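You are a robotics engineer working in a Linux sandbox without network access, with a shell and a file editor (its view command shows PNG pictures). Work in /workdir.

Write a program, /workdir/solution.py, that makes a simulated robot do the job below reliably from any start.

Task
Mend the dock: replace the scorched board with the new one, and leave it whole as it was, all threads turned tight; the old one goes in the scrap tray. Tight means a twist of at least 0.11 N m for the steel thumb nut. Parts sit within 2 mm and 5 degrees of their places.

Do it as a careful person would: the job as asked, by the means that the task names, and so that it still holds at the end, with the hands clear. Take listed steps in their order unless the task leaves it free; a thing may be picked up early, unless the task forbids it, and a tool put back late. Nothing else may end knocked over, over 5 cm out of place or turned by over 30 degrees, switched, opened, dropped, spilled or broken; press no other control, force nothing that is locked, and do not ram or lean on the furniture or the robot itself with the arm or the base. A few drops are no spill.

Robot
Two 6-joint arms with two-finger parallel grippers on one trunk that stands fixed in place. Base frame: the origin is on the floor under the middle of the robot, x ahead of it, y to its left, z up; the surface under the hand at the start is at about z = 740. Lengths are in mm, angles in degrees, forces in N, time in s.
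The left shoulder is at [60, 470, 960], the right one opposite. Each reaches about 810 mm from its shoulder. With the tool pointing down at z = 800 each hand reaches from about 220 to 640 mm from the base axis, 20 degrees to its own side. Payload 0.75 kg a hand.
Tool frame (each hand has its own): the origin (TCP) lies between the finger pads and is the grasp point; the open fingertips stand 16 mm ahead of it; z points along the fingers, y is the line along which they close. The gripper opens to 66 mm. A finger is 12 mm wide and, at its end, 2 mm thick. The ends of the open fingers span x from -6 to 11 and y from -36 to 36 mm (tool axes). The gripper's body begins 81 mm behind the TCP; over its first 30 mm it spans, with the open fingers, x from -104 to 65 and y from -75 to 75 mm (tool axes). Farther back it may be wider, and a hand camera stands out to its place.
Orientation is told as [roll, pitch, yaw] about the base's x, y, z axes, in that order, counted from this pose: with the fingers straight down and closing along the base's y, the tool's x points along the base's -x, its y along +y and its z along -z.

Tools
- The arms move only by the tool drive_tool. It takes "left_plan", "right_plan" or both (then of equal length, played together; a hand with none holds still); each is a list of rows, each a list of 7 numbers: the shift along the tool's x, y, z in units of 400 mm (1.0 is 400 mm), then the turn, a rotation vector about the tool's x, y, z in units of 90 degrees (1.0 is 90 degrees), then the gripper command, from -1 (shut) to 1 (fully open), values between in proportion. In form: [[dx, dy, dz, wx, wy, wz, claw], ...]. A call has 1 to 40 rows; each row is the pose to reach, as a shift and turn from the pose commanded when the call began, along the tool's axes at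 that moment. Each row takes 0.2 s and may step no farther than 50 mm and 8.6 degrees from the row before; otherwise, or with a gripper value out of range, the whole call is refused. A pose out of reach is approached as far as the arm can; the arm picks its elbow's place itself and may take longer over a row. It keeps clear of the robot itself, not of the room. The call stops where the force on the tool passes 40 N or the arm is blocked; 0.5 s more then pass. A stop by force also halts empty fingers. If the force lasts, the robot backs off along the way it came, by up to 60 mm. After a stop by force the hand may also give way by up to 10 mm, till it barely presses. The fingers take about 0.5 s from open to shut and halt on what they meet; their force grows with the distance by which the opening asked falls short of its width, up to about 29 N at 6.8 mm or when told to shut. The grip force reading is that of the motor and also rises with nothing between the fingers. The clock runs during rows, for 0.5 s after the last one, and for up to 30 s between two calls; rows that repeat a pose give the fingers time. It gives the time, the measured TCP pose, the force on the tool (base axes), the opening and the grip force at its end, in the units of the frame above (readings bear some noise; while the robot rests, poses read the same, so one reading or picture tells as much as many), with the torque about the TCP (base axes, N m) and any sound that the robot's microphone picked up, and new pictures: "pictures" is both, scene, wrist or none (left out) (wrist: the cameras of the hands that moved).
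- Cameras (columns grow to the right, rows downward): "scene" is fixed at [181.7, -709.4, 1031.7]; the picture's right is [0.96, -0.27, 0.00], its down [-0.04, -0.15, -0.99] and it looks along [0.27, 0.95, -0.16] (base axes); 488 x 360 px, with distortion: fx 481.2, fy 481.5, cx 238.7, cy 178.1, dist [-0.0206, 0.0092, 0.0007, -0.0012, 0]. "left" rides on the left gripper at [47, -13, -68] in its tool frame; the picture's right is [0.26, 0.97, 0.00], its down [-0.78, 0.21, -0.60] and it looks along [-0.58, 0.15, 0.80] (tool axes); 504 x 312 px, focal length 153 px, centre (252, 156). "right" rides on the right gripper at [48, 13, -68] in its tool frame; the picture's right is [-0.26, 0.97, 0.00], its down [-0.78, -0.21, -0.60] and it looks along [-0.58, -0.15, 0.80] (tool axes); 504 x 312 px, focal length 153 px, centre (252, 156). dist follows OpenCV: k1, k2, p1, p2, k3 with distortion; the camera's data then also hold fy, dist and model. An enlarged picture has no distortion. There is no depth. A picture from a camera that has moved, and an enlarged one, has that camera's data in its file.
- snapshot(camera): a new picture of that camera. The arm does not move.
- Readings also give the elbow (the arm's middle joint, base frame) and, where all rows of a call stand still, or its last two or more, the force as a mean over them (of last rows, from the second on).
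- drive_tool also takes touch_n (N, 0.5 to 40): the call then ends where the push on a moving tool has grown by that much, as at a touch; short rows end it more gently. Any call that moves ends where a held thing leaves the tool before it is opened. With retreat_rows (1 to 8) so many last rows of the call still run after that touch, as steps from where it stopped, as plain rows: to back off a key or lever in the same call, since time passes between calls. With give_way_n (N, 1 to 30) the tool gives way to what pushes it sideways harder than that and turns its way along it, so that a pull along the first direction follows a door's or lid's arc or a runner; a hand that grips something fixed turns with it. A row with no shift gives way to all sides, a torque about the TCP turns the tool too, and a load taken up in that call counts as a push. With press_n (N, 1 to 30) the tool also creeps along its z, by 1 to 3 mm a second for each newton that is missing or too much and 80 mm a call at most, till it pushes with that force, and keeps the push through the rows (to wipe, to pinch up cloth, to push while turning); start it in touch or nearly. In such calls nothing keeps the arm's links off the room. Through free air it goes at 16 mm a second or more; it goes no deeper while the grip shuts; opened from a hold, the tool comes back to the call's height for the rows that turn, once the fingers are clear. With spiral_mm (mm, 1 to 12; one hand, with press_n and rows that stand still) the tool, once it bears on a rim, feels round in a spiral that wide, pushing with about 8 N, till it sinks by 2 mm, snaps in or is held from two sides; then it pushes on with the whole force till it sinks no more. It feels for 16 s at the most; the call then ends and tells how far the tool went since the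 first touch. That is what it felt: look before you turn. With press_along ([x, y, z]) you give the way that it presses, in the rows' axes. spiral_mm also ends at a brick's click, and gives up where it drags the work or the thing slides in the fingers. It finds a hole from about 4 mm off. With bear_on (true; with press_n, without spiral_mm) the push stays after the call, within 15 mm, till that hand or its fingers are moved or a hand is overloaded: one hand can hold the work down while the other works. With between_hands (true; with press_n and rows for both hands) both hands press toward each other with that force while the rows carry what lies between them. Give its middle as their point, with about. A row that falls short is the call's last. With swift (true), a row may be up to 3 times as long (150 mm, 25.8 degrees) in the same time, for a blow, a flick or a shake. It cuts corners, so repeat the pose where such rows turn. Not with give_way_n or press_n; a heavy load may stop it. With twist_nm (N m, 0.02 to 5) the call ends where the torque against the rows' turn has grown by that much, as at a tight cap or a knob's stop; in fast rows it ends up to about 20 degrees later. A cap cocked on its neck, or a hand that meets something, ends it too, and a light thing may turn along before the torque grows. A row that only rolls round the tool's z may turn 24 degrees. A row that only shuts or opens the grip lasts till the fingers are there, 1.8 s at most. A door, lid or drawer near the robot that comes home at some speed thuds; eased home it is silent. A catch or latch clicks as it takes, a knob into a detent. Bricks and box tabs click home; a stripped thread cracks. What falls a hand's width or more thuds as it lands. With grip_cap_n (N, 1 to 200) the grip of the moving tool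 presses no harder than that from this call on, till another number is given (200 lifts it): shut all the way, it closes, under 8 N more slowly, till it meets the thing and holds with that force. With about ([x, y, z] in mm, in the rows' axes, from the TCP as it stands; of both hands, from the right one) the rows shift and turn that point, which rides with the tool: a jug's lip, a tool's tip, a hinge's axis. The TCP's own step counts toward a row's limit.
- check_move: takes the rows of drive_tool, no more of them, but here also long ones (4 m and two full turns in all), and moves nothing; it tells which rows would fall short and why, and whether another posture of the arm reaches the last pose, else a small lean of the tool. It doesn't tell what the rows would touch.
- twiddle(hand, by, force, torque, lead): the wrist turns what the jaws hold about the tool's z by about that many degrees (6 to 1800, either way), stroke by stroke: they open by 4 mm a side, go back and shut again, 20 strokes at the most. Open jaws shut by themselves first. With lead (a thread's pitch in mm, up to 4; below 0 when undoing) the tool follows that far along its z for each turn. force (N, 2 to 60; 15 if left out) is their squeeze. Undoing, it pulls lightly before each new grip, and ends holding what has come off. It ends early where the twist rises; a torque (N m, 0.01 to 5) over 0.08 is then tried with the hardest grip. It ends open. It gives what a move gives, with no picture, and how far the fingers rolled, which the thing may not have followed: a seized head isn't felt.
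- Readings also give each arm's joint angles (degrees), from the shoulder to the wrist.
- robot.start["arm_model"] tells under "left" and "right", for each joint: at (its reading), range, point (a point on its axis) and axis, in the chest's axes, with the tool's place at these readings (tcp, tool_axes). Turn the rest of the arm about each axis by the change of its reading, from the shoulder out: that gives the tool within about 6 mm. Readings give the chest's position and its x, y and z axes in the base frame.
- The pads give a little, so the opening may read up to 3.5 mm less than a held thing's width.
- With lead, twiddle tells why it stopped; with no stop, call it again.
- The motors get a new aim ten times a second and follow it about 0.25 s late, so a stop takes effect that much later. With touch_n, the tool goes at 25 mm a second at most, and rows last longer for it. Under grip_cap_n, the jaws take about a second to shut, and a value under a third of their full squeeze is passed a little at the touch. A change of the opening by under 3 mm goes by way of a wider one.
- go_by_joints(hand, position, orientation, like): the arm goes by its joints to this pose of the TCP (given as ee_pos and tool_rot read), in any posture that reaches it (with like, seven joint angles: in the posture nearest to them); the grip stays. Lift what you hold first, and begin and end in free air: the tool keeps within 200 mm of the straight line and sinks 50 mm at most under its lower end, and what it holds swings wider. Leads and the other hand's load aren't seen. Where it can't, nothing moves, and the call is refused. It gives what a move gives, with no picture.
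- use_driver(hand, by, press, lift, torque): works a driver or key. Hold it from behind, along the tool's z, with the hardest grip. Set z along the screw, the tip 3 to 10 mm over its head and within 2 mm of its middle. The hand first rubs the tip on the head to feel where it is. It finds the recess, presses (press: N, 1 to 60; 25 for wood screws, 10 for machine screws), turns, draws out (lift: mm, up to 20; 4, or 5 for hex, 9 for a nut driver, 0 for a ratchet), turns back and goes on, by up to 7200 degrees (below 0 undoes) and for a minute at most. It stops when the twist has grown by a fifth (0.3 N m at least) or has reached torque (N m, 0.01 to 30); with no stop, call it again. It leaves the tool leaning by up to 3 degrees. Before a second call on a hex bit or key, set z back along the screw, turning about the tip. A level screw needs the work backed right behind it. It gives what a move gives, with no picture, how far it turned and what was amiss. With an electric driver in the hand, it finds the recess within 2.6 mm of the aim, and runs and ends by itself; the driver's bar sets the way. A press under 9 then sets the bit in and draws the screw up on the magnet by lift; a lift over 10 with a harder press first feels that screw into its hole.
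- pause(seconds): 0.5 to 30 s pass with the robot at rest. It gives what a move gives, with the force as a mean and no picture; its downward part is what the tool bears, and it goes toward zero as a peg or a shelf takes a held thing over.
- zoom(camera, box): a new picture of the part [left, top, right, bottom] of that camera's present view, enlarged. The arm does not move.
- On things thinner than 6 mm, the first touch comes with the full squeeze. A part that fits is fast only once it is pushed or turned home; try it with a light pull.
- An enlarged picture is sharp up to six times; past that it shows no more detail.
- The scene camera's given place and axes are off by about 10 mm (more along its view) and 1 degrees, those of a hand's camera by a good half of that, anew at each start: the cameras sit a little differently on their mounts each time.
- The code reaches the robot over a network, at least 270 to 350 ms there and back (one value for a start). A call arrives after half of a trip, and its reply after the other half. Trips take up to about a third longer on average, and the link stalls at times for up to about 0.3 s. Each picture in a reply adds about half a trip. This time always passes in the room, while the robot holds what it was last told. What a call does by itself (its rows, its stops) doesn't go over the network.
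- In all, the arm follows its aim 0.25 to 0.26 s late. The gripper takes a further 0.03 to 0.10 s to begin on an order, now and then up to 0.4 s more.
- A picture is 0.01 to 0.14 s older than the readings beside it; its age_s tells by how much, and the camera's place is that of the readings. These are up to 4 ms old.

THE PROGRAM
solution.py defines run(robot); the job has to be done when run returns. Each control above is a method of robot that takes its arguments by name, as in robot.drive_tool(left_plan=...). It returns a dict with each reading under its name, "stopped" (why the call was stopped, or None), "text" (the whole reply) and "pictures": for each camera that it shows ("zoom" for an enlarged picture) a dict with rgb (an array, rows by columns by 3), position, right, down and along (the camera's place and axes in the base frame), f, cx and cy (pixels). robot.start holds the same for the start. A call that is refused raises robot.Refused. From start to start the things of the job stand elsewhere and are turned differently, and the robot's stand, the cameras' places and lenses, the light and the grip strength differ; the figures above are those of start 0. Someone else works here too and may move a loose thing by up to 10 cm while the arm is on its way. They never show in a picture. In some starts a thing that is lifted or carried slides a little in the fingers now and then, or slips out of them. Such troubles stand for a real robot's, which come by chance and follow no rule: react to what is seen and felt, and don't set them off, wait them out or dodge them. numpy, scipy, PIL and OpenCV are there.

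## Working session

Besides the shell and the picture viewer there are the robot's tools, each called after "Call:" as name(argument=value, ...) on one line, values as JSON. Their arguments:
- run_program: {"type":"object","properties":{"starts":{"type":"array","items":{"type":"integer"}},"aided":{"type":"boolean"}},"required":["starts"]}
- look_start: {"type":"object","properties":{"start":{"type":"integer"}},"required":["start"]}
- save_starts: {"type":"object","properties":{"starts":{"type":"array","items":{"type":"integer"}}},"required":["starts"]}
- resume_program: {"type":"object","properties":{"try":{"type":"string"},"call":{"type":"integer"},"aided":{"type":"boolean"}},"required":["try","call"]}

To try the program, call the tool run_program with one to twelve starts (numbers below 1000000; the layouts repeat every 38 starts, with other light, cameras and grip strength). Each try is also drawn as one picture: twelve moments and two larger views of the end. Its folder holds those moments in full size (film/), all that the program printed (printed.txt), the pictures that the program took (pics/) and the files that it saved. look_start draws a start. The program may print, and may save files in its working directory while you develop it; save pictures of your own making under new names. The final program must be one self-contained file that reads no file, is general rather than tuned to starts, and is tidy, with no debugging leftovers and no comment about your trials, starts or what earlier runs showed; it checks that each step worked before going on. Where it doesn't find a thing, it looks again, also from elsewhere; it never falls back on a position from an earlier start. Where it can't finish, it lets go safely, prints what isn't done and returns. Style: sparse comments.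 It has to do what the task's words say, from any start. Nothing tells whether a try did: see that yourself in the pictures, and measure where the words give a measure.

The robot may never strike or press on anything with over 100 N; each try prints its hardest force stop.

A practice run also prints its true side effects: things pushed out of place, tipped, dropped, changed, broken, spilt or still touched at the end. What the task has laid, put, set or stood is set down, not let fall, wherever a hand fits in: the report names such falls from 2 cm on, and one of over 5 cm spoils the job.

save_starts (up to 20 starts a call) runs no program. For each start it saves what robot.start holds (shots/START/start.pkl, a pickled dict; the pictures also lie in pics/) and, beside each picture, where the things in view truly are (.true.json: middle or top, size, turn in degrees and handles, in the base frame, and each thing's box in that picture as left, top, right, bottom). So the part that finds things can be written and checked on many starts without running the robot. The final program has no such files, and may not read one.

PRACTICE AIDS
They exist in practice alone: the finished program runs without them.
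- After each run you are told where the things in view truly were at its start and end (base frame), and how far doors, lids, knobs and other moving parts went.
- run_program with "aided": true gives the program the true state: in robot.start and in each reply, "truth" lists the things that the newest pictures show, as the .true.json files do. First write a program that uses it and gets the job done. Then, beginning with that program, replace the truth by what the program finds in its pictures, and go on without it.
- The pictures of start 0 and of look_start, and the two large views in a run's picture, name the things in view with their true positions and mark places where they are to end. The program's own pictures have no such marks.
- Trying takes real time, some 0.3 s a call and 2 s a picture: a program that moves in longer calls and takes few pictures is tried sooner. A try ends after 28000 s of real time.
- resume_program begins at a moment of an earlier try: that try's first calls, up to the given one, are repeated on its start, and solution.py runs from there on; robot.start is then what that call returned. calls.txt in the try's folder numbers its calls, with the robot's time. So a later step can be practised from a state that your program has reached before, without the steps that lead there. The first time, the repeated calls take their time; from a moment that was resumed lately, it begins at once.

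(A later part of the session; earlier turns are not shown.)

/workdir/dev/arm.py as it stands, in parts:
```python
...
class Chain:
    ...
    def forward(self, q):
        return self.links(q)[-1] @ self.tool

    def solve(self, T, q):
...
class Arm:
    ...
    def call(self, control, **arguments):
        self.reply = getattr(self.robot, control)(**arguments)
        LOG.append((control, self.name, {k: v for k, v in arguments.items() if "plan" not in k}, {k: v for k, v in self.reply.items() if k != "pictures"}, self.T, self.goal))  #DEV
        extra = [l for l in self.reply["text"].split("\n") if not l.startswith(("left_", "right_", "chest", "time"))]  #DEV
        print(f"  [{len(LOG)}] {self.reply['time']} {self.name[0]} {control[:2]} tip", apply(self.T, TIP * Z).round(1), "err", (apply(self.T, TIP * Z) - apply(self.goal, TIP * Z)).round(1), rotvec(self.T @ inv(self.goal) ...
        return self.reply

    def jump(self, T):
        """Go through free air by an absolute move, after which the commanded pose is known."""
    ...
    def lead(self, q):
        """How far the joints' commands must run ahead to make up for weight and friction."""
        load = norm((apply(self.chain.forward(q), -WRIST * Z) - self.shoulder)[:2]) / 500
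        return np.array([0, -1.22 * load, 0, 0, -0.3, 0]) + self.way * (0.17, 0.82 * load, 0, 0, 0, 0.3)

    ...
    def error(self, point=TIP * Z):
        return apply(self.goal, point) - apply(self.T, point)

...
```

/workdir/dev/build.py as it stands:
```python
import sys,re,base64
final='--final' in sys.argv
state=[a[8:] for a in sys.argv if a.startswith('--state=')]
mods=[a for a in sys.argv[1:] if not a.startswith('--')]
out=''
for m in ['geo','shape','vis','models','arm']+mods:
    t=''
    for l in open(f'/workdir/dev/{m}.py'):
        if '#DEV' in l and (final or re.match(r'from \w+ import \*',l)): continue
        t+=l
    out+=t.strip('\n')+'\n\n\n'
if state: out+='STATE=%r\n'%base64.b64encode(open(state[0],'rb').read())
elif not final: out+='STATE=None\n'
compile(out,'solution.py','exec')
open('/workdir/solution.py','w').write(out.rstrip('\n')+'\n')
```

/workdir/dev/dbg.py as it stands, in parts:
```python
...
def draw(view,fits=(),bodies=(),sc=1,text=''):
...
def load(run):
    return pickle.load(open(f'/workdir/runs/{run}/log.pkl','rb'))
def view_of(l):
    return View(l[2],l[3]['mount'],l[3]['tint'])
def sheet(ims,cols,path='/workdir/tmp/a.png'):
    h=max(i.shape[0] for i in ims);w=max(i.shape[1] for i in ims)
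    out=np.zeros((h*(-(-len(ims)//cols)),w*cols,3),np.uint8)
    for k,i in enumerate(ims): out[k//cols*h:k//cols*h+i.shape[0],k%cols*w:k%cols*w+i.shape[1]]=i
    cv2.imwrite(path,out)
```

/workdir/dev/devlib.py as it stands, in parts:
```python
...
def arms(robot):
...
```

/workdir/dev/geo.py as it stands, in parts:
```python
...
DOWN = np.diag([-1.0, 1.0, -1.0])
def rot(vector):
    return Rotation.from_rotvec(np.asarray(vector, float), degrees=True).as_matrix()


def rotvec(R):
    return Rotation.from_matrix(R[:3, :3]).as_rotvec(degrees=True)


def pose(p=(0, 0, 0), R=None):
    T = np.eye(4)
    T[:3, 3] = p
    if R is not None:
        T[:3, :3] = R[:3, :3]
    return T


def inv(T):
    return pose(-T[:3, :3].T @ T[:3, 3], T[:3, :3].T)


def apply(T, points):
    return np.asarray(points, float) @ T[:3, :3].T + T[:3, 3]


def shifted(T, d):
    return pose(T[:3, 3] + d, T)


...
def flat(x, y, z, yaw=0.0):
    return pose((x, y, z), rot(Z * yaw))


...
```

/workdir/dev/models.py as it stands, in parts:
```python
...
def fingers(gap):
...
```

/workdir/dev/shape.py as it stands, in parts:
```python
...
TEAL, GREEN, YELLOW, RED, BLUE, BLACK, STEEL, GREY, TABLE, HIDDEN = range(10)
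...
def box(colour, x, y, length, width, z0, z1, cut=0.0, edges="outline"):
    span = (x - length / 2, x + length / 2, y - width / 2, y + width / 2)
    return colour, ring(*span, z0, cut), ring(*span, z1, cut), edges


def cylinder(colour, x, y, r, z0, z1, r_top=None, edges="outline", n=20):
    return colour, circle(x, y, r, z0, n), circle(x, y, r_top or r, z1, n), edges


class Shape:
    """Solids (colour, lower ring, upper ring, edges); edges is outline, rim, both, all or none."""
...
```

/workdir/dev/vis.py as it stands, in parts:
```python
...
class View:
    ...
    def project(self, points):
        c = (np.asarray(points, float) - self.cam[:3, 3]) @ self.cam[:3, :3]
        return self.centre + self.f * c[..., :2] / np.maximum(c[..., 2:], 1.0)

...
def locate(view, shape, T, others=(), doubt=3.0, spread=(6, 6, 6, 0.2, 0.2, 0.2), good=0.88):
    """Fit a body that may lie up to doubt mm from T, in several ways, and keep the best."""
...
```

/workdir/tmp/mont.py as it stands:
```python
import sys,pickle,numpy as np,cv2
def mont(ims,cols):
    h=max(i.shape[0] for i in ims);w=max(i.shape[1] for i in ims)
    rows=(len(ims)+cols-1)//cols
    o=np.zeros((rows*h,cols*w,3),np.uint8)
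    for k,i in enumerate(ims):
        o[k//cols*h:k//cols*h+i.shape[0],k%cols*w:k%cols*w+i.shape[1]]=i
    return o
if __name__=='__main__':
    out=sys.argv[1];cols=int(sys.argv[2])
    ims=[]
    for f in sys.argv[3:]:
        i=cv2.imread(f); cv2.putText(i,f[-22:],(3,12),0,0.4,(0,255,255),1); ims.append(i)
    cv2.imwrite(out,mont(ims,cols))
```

View /workdir/runs/014_start3/film.png

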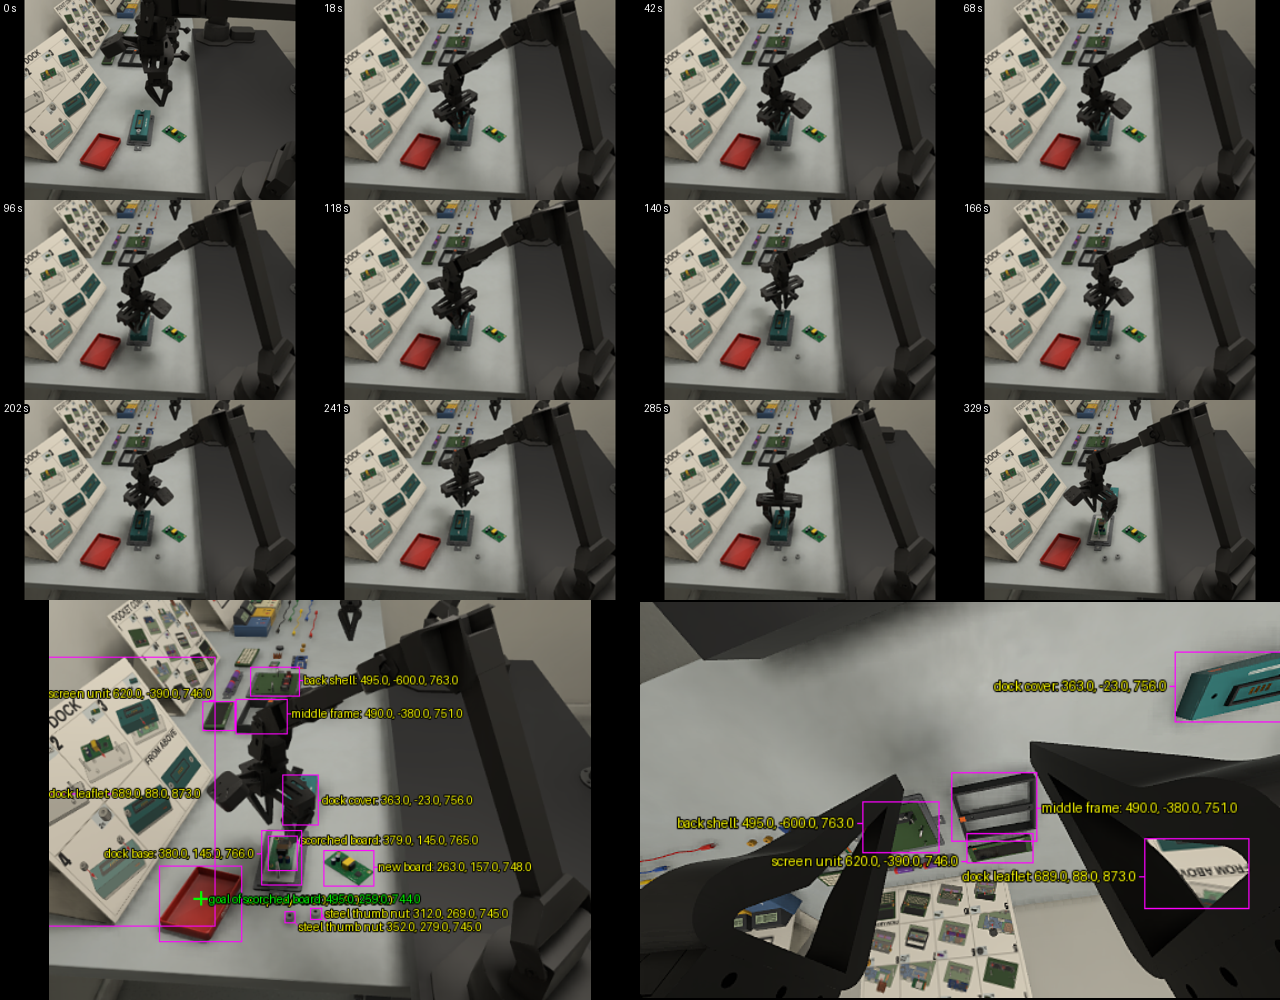

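```bash
cd /workdir/dev; cat > ../tmp/s.py <<'EOF'
import sys; sys.path.insert(0,'/workdir/dev')
from dbg import *
L=load(sys.argv[1]); cols=int(sys.argv[2]); sc=float(sys.argv[3])
idx=[]
for a in sys.argv[4:]:
    if '-' in a: x,y=a.split('-'); idx+=list(range(int(x),min(len(L),int(y))+1))
    else: idx.append(int(a))
sheet([draw(view_of(L[i-1]),sc=sc,text=str(i)) for i in idx if L[i-1][0]=='zoom'],cols)
EOF
python3 ../tmp/s.py 014_start3 3 1.25 163-179
```

```text
(no output)
```

View /workdir/tmp/a.png

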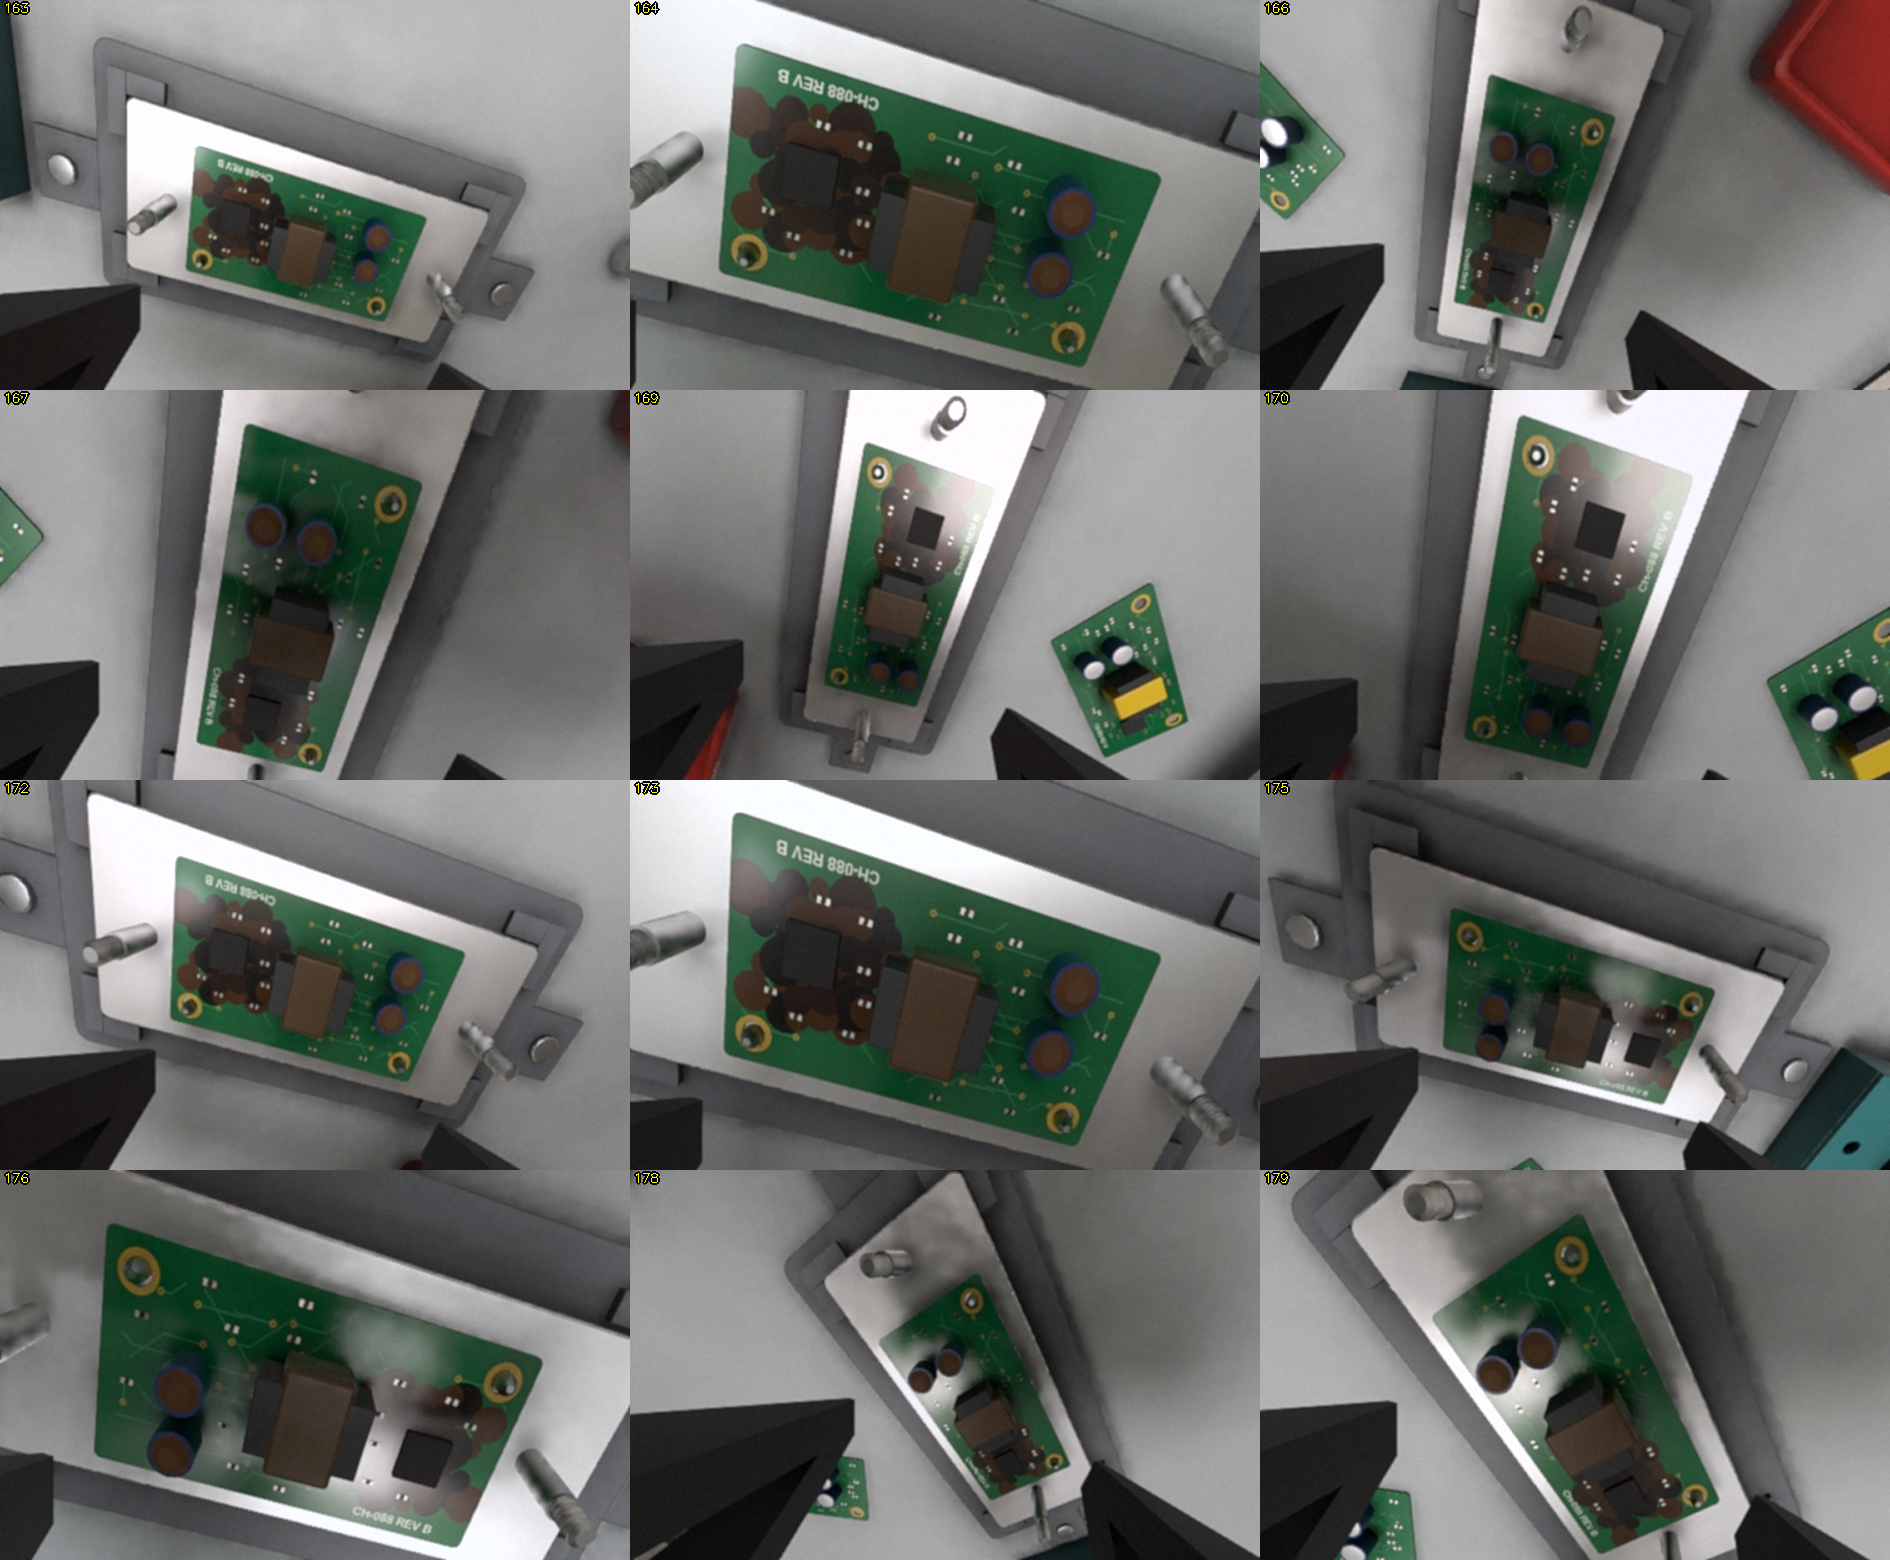

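```bash
cd /workdir/dev; python3 ../tmp/s.py 014_start3 4 1 124-126 128-130 136-138 148 152 154 156 14 16 43 52 54 55 60 62 64 110 112
```

```text
(no output)
```

View /workdir/tmp/a.png

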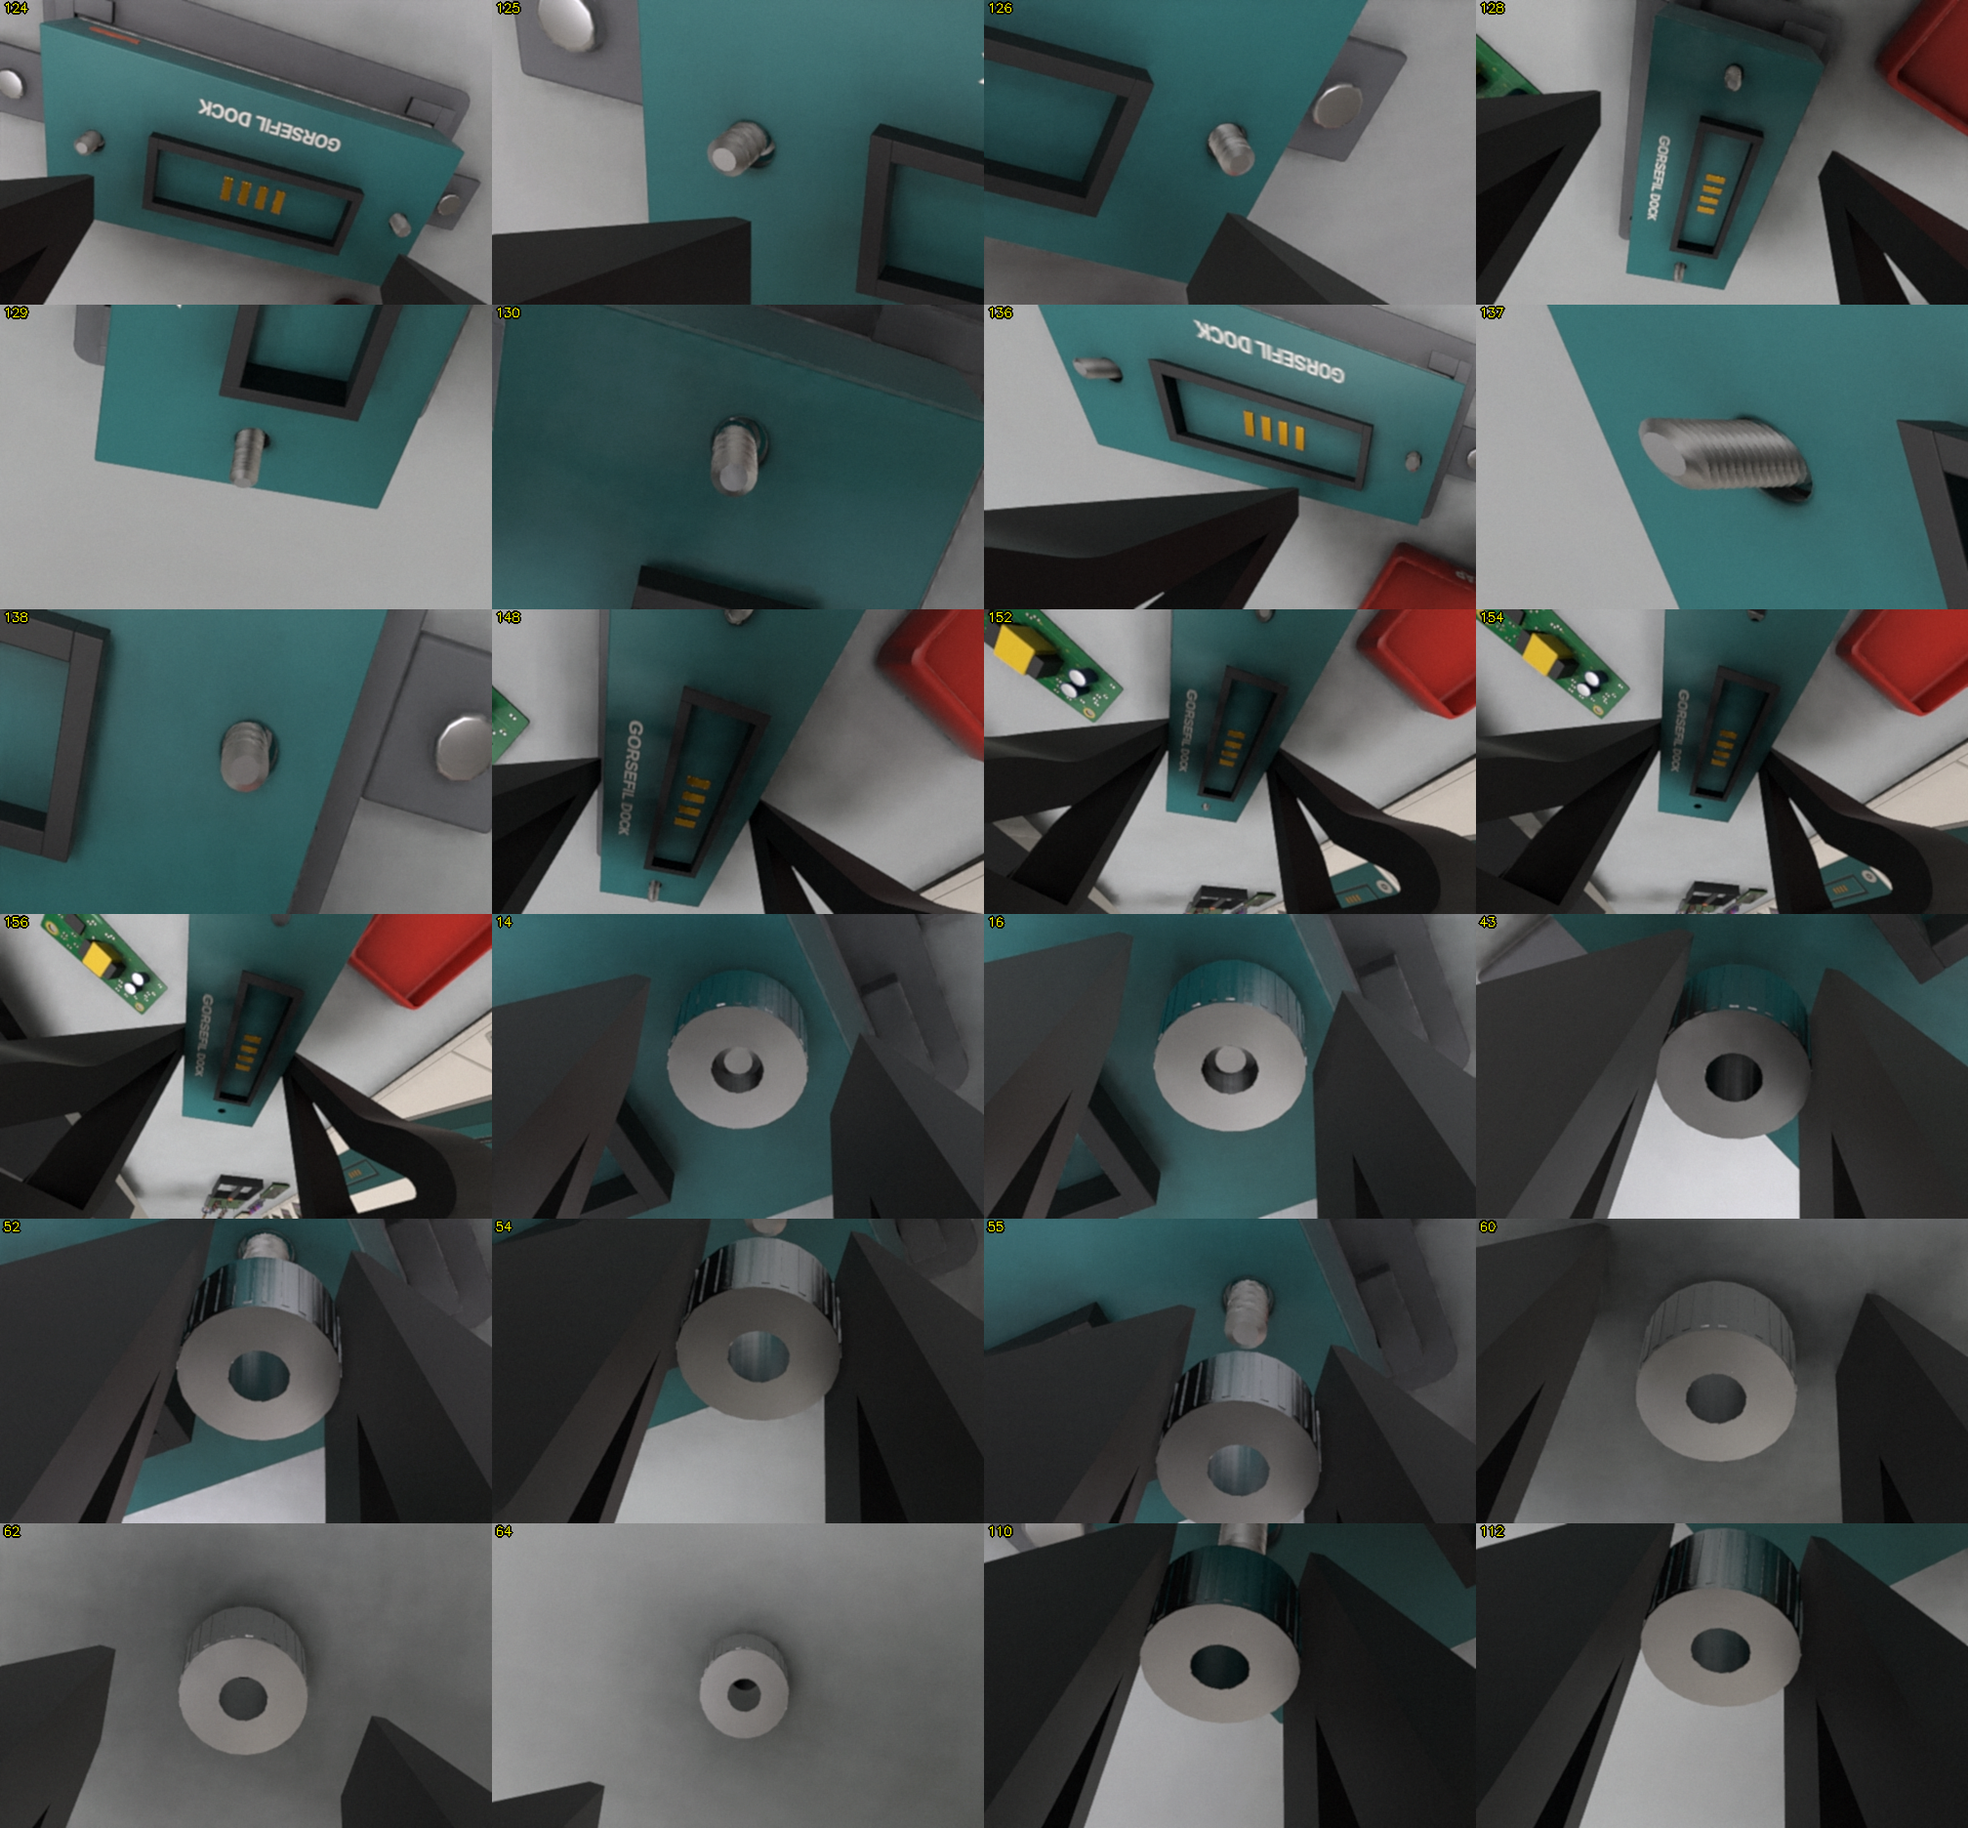

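```bash
cd /workdir/dev; cat > e7.py <<'EOF'
from devlib import *  #DEV
def job(robot):
    a,b,save,_=arms(robot)
    b.jump(pose((280,-400,980),DOWN))
    G=pose((420,80,850),rot(-60*Z)@DOWN)
    a.jump(G)
    rng=np.random.default_rng(1)
    band=np.array([.17,.82,.15,.3,.3,.3])
    def raw(qs):
        o=inv(a.chain.forward(a.command))
        rows=[]
        for q in qs:
            d=o@a.chain.forward(q); rows.append([float(v) for v in (*d[:3,3]/400,*rotvec(d)/90,1)])
        a.call('drive_tool',left_plan=rows,swift=True); a.command=qs[-1]
    res={}
    for name,amps,hold in (('none',[],1),('a',np.linspace(2,.6,12),1),('b',np.linspace(4,.8,12),1),('c',np.linspace(1.8,.6,8),2),('d',np.linspace(3,1,24),1),('e',np.linspace(1.5,.7,16),2)):
        out=[]
        for k in range(8):
            T=shifted(G,rng.uniform(-3,3,3)); a.goal=T
            q=a.chain.solve(T,a.wanted); c=q+a.lead(q)
            qs=[c,c]+[c+band*A*(-1)**i for i,A in enumerate(amps) for _ in range(hold)]+[c]
            raw(qs)
            out.append(np.r_[a.joints-q,-a.error()])
        out=np.array(out); print('RES',name,'mean',out.mean(0),'sd',out.std(0))
EOF
python3 build.py devlib e7
```

```text
(no output)
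```

Call:
run_program(starts=[3,0], aided=true)

```text
start 3: the program ran to its end; ended at 228 s after 50 calls; force stops 0; side effects: none; picture: runs/015_start3/film.png
truly, at the start (base frame, mm): new board middle [263.0, 157.0, 748.0], turned 141.0 degrees; dock cover middle [380.0, 145.0, 768.0], turned -90.0 degrees; steel thumb nut middle [380.0, 200.0, 784.0], turned -90.0 degrees; steel thumb nut middle [380.0, 95.0, 784.0], turned -90.0 degrees; scrap tray top [495.0, 259.0, 744.0], turned -103.0 degrees; dock base middle [380.0, 145.0, 766.0], turned -90.0 degrees; scrap tray middle [495.0, 259.0, 750.0], turned -103.0 degrees; dock leaflet middle [689.0, 88.0, 873.0], turned -98.0 degrees
truly, at the end (base frame, mm): new board middle [263.0, 157.0, 748.0], turned 141.0 degrees; dock cover middle [380.0, 145.0, 768.0], turned -90.0 degrees; steel thumb nut middle [380.0, 200.0, 784.0], turned -90.0 degrees; steel thumb nut middle [380.0, 95.0, 784.0], turned -90.0 degrees; scrap tray top [495.0, 259.0, 744.0], turned -103.0 degrees; dock base middle [380.0, 145.0, 766.0], turned -90.0 degrees; scrap tray middle [495.0, 259.0, 750.0], turned -103.0 degrees; dock leaflet middle [689.0, 88.0, 873.0], turned -98.0 degrees; middle frame middle [490.0, -380.0, 751.0], turned -92.0 degrees; back shell middle [495.0, -600.0, 763.0], turned -90.0 degrees; screen unit middle [620.0, -390.0, 746.0], turned -88.0 degrees
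 [ 1.2  1.9 -0.8] [ 0.  -0.1 -0.1] F [ 1.4 -2.2  0.1] Tz -0.02 q7 -12.6 gap 66.0 0.1
RES c mean [-0.08 -0.05  0.31 -0.06 -0.31 -0.2   0.42  0.94 -1.07] sd [0.07 0.18 0.28 0.05 0.22 0.12 0.69 0.93 1.67]
  [35] 121.0 l dr tip [418.7  81.9 832. ] err [ 1.1  1.1 -1.3] [-0.  -0.1 -0.1] F [ 3.4 -4.4  1.1] Tz -0.04 q7 -12.8 gap 66.0 0.1
  [36] 127.3 l dr tip [422.9  81.1 833.4] err [ 1.6  0.2 -0.2] [-0.  -0.1 -0.1] F [ 0.8 -0.3 -0.3] Tz -0.02 q7 -13.1 gap 66.0 0.1
  [37] 133.5 l dr tip [422.2  82.  836.9] err [0.  1.2 1. ] [-0.  -0.1  0.1] F [-2.9  2.9 -0.4] Tz -0.01 q7 -13.0 gap 66.0 0.1
  [38] 139.7 l dr tip [416.9  83.2 829.3] err [-2.1  3.  -2.9] [ 0.5  0.3 -0. ] F [ 0.2  1.1 -1.7] Tz -0.04 q7 -12.7 gap 66.0 0.0
  [39] 146.1 l dr tip [420.8  79.5 829. ] err [-2.2  1.1 -3.5] [ 0.1  0.1 -0. ] F [ 2.9 -3.9 -1.7] Tz -0.02 q7 -12.7 gap 66.0 0.1
  [40] 152.3 l dr tip [417.9  79.1 834.4] err [ 0.5  0.6 -1.2] [0. 0. 0.] F [ 0.3 -0.2  0.4] Tz -0.02 q7 -12.5 gap 66.0 0.0
  [41] 158.6 l dr tip [422.1  77.1 838.4] err [ 1.  -0.7  5.1] [-0.3 -0.5  0.1] F [-1.2  2.5  0.6] Tz 0.0 q7 -12.5 gap 66.0 0.1
  [42] 164.8 l dr tip [420.6  83.  830.4] err [ 1.1  2.  -3.3] [ 0.1 -0.1 -0. ] F [ 3.4 -3.7 -1. ] Tz -0.06 q7 -13.0 gap 66.0 0.1
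RES d mean [-0.05 -0.12  0.38 -0.09 -0.29 -0.03  0.11  1.05 -0.78] sd [0.09 0.22 0.37 0.06 0.26 0.14 1.38 1.04 2.69]
  [43] 172.6 l dr tip [421.1  83.5 832.8] err [ 0.6  1.4 -2.6] [ 0.2 -0.1 -0.2] F [ 1.1 -1.  -1.3] Tz -0.03 q7 -13.1 gap 66.0 0.0
  [44] 180.7 l dr tip [420.8  81.1 831.8] err [ 1.6  1.4 -1.4] [-0.  -0.1 -0.2] F [-1.9  1.8 -1.8] Tz -0.04 q7 -13.0 gap 66.0 0.1
  [45] 188.5 l dr tip [416.7  79.8 829.2] err [-1.   1.6 -3.5] [ 0.4  0.1 -0.2] F [-1.9  1.6 -1.8] Tz -0.01 q7 -12.5 gap 66.0 0.1
  [46] 196.3 l dr tip [417.6  79.8 834.2] err [-1.2  0.9 -0.3] [-0.  -0.1  0. ] F [ 1.2 -1.6 -0.4] Tz -0.01 q7 -12.5 gap 66.0 0.0
  [47] 204.2 l dr tip [423.1  82.1 835.2] err [ 0.2  0.5 -0.5] [ 0.  -0.2 -0.1] F [ 3.1 -3.4 -1.4] Tz -0.02 q7 -13.1 gap 66.0 0.1
  [48] 212.0 l dr tip [421.4  82.5 836.5] err [-0.1  1.9 -0. ] [ 0.1 -0.2 -0.1] F [-2.1  3.5 -1. ] Tz 0.0 q7 -13.0 gap 66.0 0.1
  [49] 219.9 l dr tip [421.5  80.2 833.9] err [0.4 0.2 2.4] [-0.  -0.1 -0.2] F [-2.3  2.3  0.2] Tz -0.05 q7 -13.0 gap 66.0 0.1
  [50] 227.7 l dr tip [419.7  78.9 831.2] err [-0.3  0.6 -0.6] [ 0.  -0.2 -0.3] F [ 1.9 -1.9 -0.1] Tz -0.01 q7 -12.9 gap 66.0 0.1
RES e mean [-0.02 -0.14  0.41 -0.15 -0.31 -0.14  0.04  1.07 -0.8 ] sd [0.08 0.2  0.25 0.06 0.2  0.13 0.86 0.57 1.67]

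start 0: the program ran to its end; ended at 228 s after 50 calls; force stops 0; side effects: none; picture: runs/015_start0/film.png
truly, at the start (base frame, mm): new board middle [465.0, -90.0, 748.0], turned -156.0 degrees; dock cover middle [380.0, 45.0, 768.0], turned -90.0 degrees; steel thumb nut middle [380.0, 100.0, 784.0], turned -90.0 degrees; steel thumb nut middle [380.0, -5.0, 784.0], turned -90.0 degrees; scrap tray top [405.0, 204.0, 744.0], turned 13.0 degrees; scrap tray middle [405.0, 204.0, 750.0], turned 13.0 degrees; dock base middle [380.0, 45.0, 766.0], turned -90.0 degrees; dock leaflet middle [655.0, -64.0, 873.0], turned -95.0 degrees; middle frame middle [490.0, -480.0, 751.0], turned -92.0 degrees
truly, at the end (base frame, mm): new board middle [465.0, -90.0, 748.0], turned -156.0 degrees; dock cover middle [380.0, 45.0, 768.0], turned -90.0 degrees; steel thumb nut middle [380.0, 100.0, 784.0], turned -90.0 degrees; steel thumb nut middle [380.0, -5.0, 784.0], turned -90.0 degrees; scrap tray top [405.0, 204.0, 744.0], turned 13.0 degrees; dock base middle [380.0, 45.0, 766.0], turned -90.0 degrees; scrap tray middle [405.0, 204.0, 750.0], turned 13.0 degrees; dock leaflet middle [655.0, -64.0, 873.0], turned -95.0 degrees; middle frame middle [490.0, -480.0, 751.0], turned -92.0 degrees; screen unit middle [620.0, -490.0, 746.0], turned -88.0 degrees; back shell middle [495.0, -700.0, 763.0], turned -90.0 degrees
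r [ 0.5  1.2 -0.6] [-0.  -0.1  0.1] F [ 0.6 -1.4 -0.6] Tz -0.03 q7 -12.4 gap 65.9 0.1
RES c mean [-0.04 -0.04  0.37 -0.06 -0.36 -0.06  0.08  0.78 -1.44] sd [0.04 0.14 0.16 0.09 0.15 0.09 0.43 0.55 0.81]
  [35] 121.2 l dr tip [417.4  82.  831.5] err [-0.2  1.2 -1.8] [ 0.1 -0.1 -0. ] F [ 1.1 -2.   0.1] Tz -0.01 q7 -12.6 gap 65.9 0.0
  [36] 127.5 l dr tip [421.3  82.  832.4] err [-0.   1.1 -1.2] [ 0.1 -0.1 -0. ] F [ 4.3 -4.1 -0.3] Tz -0.01 q7 -13.0 gap 65.9 0.0
  [37] 133.7 l dr tip [422.1  80.9 834.7] err [-0.2  0.1 -1.2] [-0.1 -0.2  0. ] F [ 4.3 -3.7  0.3] Tz -0.03 q7 -13.0 gap 65.9 0.0
  [38] 140.0 l dr tip [418.8  81.6 830.3] err [-0.2  1.4 -1.9] [ 0.1 -0.   0.1] F [ 1.2 -1.7 -1.4] Tz 0.02 q7 -12.5 gap 65.9 0.1
  [39] 146.3 l dr tip [422.4  79.2 830.7] err [-0.6  0.8 -1.8] [ 0.  -0.1 -0.1] F [ 2.  -2.9 -0.6] Tz 0.01 q7 -12.9 gap 65.9 0.0
  [40] 152.6 l dr tip [417.6  79.4 834.4] err [ 0.1  0.8 -1.2] [-0.1 -0.2  0. ] F [ 4.3 -4.1 -0.3] Tz -0.04 q7 -12.4 gap 65.9 0.1
  [41] 158.8 l dr tip [421.   80.  830.2] err [-0.1  2.2 -3.1] [0.3 0.2 0. ] F [-2.5  2.5 -1.5] Tz 0.02 q7 -12.7 gap 65.9 0.1
  [42] 165.1 l dr tip [419.8  81.8 833.3] err [ 0.3  0.8 -0.4] [ 0.1 -0.  -0.1] F [ 0.9 -0.2 -0.4] Tz 0.0 q7 -12.8 gap 65.9 0.1
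RES d mean [-0.03 -0.07  0.44 -0.1  -0.37 -0.01 -0.12  1.05 -1.57] sd [0.04 0.1  0.16 0.03 0.21 0.06 0.23 0.58 0.72]
  [43] 173.0 l dr tip [420.1  83.4 832.8] err [-0.4  1.3 -2.6] [ 0.3 -0.1 -0.2] F [ 2.2 -2.   0.8] Tz 0.03 q7 -13.1 gap 65.9 0.0
  [44] 180.8 l dr tip [419.5  79.9 833. ] err [ 0.3  0.2 -0.2] [-0.1 -0.3 -0.1] F [0.7 0.3 0. ] Tz -0.02 q7 -12.8 gap 65.9 0.1
  [45] 188.7 l dr tip [418.3  79.6 831.8] err [ 0.7  1.4 -0.9] [ 0.1 -0.2 -0. ] F [ 1.2 -1.  -0.2] Tz 0.0 q7 -12.5 gap 65.9 0.0
  [46] 196.6 l dr tip [419.   79.8 833.3] err [ 0.1  0.9 -1.2] [ 0.1 -0.1  0.1] F [ 3.1 -3.8 -0.3] Tz 0.02 q7 -12.5 gap 65.9 0.1
  [47] 204.4 l dr tip [423.4  84.2 833.7] err [ 0.6  2.5 -2. ] [ 0.3 -0.2 -0.1] F [ 1.9 -2.7 -0.9] Tz 0.03 q7 -13.2 gap 65.9 0.1
  [48] 212.3 l dr tip [422.   80.9 832.9] err [ 0.5  0.3 -3.6] [-0.  -0.1  0. ] F [ 4.5 -4.1 -1.9] Tz -0.01 q7 -12.9 gap 65.9 0.1
  [49] 220.2 l dr tip [422.4  80.3 830.1] err [ 1.2  0.3 -1.4] [-0.1 -0.2 -0.2] F [ 3.  -4.9  0. ] Tz 0.01 q7 -13.1 gap 65.9 0.0
  [50] 228.1 l dr tip [419.5  78.6 830.9] err [-0.4  0.3 -0.9] [-0.  -0.1 -0.1] F [ 4.1 -4.2  0.1] Tz -0.05 q7 -12.6 gap 65.9 0.0
RES e mean [-0.03 -0.03  0.38 -0.16 -0.41 -0.06  0.33  0.91 -1.59] sd [0.05 0.11 0.1  0.1  0.12 0.1  0.51 0.77 1.02]
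```

```bash
cd /workdir; grep RES runs/015*/printed.txt
```

```text
runs/015_start0/printed.txt:RES none mean [-0.04  0.15  0.39 -0.1  -0.22  0.09 -0.53  1.67 -3.28] sd [0.07 0.4  0.27 0.03 0.12 0.06 0.97 0.92 2.85]
runs/015_start0/printed.txt:RES a mean [-0.02  0.11  0.48 -0.12 -0.31 -0.02 -0.69  1.61 -3.4 ] sd [0.04 0.11 0.09 0.05 0.13 0.05 0.55 0.36 1.14]
runs/015_start0/printed.txt:RES b mean [-0.03 -0.13  0.51 -0.05 -0.26 -0.02 -0.63  1.42 -1.3 ] sd [0.06 0.14 0.17 0.08 0.11 0.06 0.55 0.54 0.86]
runs/015_start0/printed.txt:RES c mean [-0.04 -0.04  0.37 -0.06 -0.36 -0.06  0.08  0.78 -1.44] sd [0.04 0.14 0.16 0.09 0.15 0.09 0.43 0.55 0.81]
runs/015_start0/printed.txt:RES d mean [-0.03 -0.07  0.44 -0.1  -0.37 -0.01 -0.12  1.05 -1.57] sd [0.04 0.1  0.16 0.03 0.21 0.06 0.23 0.58 0.72]
runs/015_start0/printed.txt:RES e mean [-0.03 -0.03  0.38 -0.16 -0.41 -0.06  0.33  0.91 -1.59] sd [0.05 0.11 0.1  0.1  0.12 0.1  0.51 0.77 1.02]
runs/015_start3/printed.txt:RES none mean [-0.07  0.28  0.25 -0.04 -0.21  0.15 -0.28  1.38 -3.86] sd [0.14 0.4  0.38 0.02 0.22 0.14 1.13 0.92 2.05]
runs/015_start3/printed.txt:RES a mean [-0.03  0.03  0.65 -0.12 -0.51 -0.03 -0.6   1.68 -3.47] sd [0.13 0.19 0.23 0.02 0.14 0.12 1.19 0.95 1.83]
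runs/015_start3/printed.txt:RES b mean [ 0.02  0.12  0.62 -0.07 -0.57  0.06 -0.93  1.14 -4.17] sd [0.1  0.22 0.28 0.07 0.2  0.16 0.69 0.9  1.82]
runs/015_start3/printed.txt:RES c mean [-0.08 -0.05  0.31 -0.06 -0.31 -0.2   0.42  0.94 -1.07] sd [0.07 0.18 0.28 0.05 0.22 0.12 0.69 0.93 1.67]
runs/015_start3/printed.txt:RES d mean [-0.05 -0.12  0.38 -0.09 -0.29 -0.03  0.11  1.05 -0.78] sd [0.09 0.22 0.37 0.06 0.26 0.14 1.38 1.04 2.69]
runs/015_start3/printed.txt:RES e mean [-0.02 -0.14  0.41 -0.15 -0.31 -0.14  0.04  1.07 -0.8 ] sd [0.08 0.2  0.25 0.06 0.2  0.13 0.86 0.57 1.67]
```

```bash
cd /workdir/dev; cat >> dbg.py <<'EOF'

def rect(view,T,z,xr,yr,s=5,grid=10):
    xs=np.arange(xr[0],xr[1],1/s);ys=np.arange(yr[1],yr[0],-1/s)
    P=np.stack([*np.meshgrid(xs,ys),np.full((len(ys),len(xs)),float(z))],-1)
    px=view.project(apply(T,P)).astype(np.float32)
    im=cv2.remap(np.clip(view.rgb,0,255).astype(np.uint8)[:,:,::-1],px[...,0],px[...,1],cv2.INTER_CUBIC)
    for x in range(int(np.ceil(xr[0]/grid))*grid,int(xr[1]),grid):
        cv2.putText(im,str(x),(int((x-xr[0])*s)-8,10),0,.33,(0,255,255),1)
        for y in range(int(np.ceil(yr[0]/grid))*grid,int(yr[1]),grid):
            cv2.drawMarker(im,(int((x-xr[0])*s),int((yr[1]-y)*s)),(0,0,255),cv2.MARKER_CROSS,5)
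            cv2.putText(im,str(y),(0,int((yr[1]-y)*s)+3),0,.33,(0,255,255),1)
    return im
EOF
cat > ../tmp/m1.py <<'EOF'
import sys; sys.path.insert(0,'/workdir/dev')
from dbg import *
from models import *
L=load('014_start3'); D=flat(380,145,752,-90)
s=[box(GREEN, 0, 0, 82, 42, 0, 1.6, 0.8), box(HIDDEN, 0, 0, 12.6, 19.7, 1.6, 15.2,edges='none'),box(HIDDEN, 0, 0, 21.9, 13.8, 1.6, 14.8,edges='none')]
for x in (-35, 35): s += [cylinder(YELLOW, x, 15, 3.67, 1.6, 1.62, edges="rim")]
OLD=Shape(s); ims=[]
for i in (163,172,175,181,184,169):
    l=L[i-1]; v=view_of(l); G=inv(l[4])@D@pose((0,0,5))
    F=locate(v,OLD,G,[(fingers(66),np.eye(4))],3,(5,5,5,.5,.5,.5)); print(F.score,(inv(D)@l[4]@F.T)[:3,3],rotvec(inv(D)@l[4]@F.T))
    T=F.T@pose((0,0,-5))
    if i in (163,175,181): ims+=[rect(v,T,0,(-95,95),(-48,48)),rect(v,T,-7,(-95,95),(-48,48))]
sheet(ims,2)
EOF
python3 ../tmp/m1.py
```

```text
0.9619565217391305 [ 0.87 -0.75  4.83] [-0.3  -0.01  0.03]
0.9675925925925926 [ 0.57 -1.67  4.53] [-0.24 -0.11  0.13]
0.7932692307692307 [ 1.21 -0.41  5.05] [ 0.5  -0.24  0.08]
0.9171270718232044 [ 0.8  -1.32  5.08] [-0.16 -0.09 -0.31]
0.9664804469273743 [ 1.26 -1.37  4.77] [-0.14  0.04 -0.14]
0.8351648351648352 [ 1.35 -0.83  4.69] [ 0.11  0.04 -0.15]
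```

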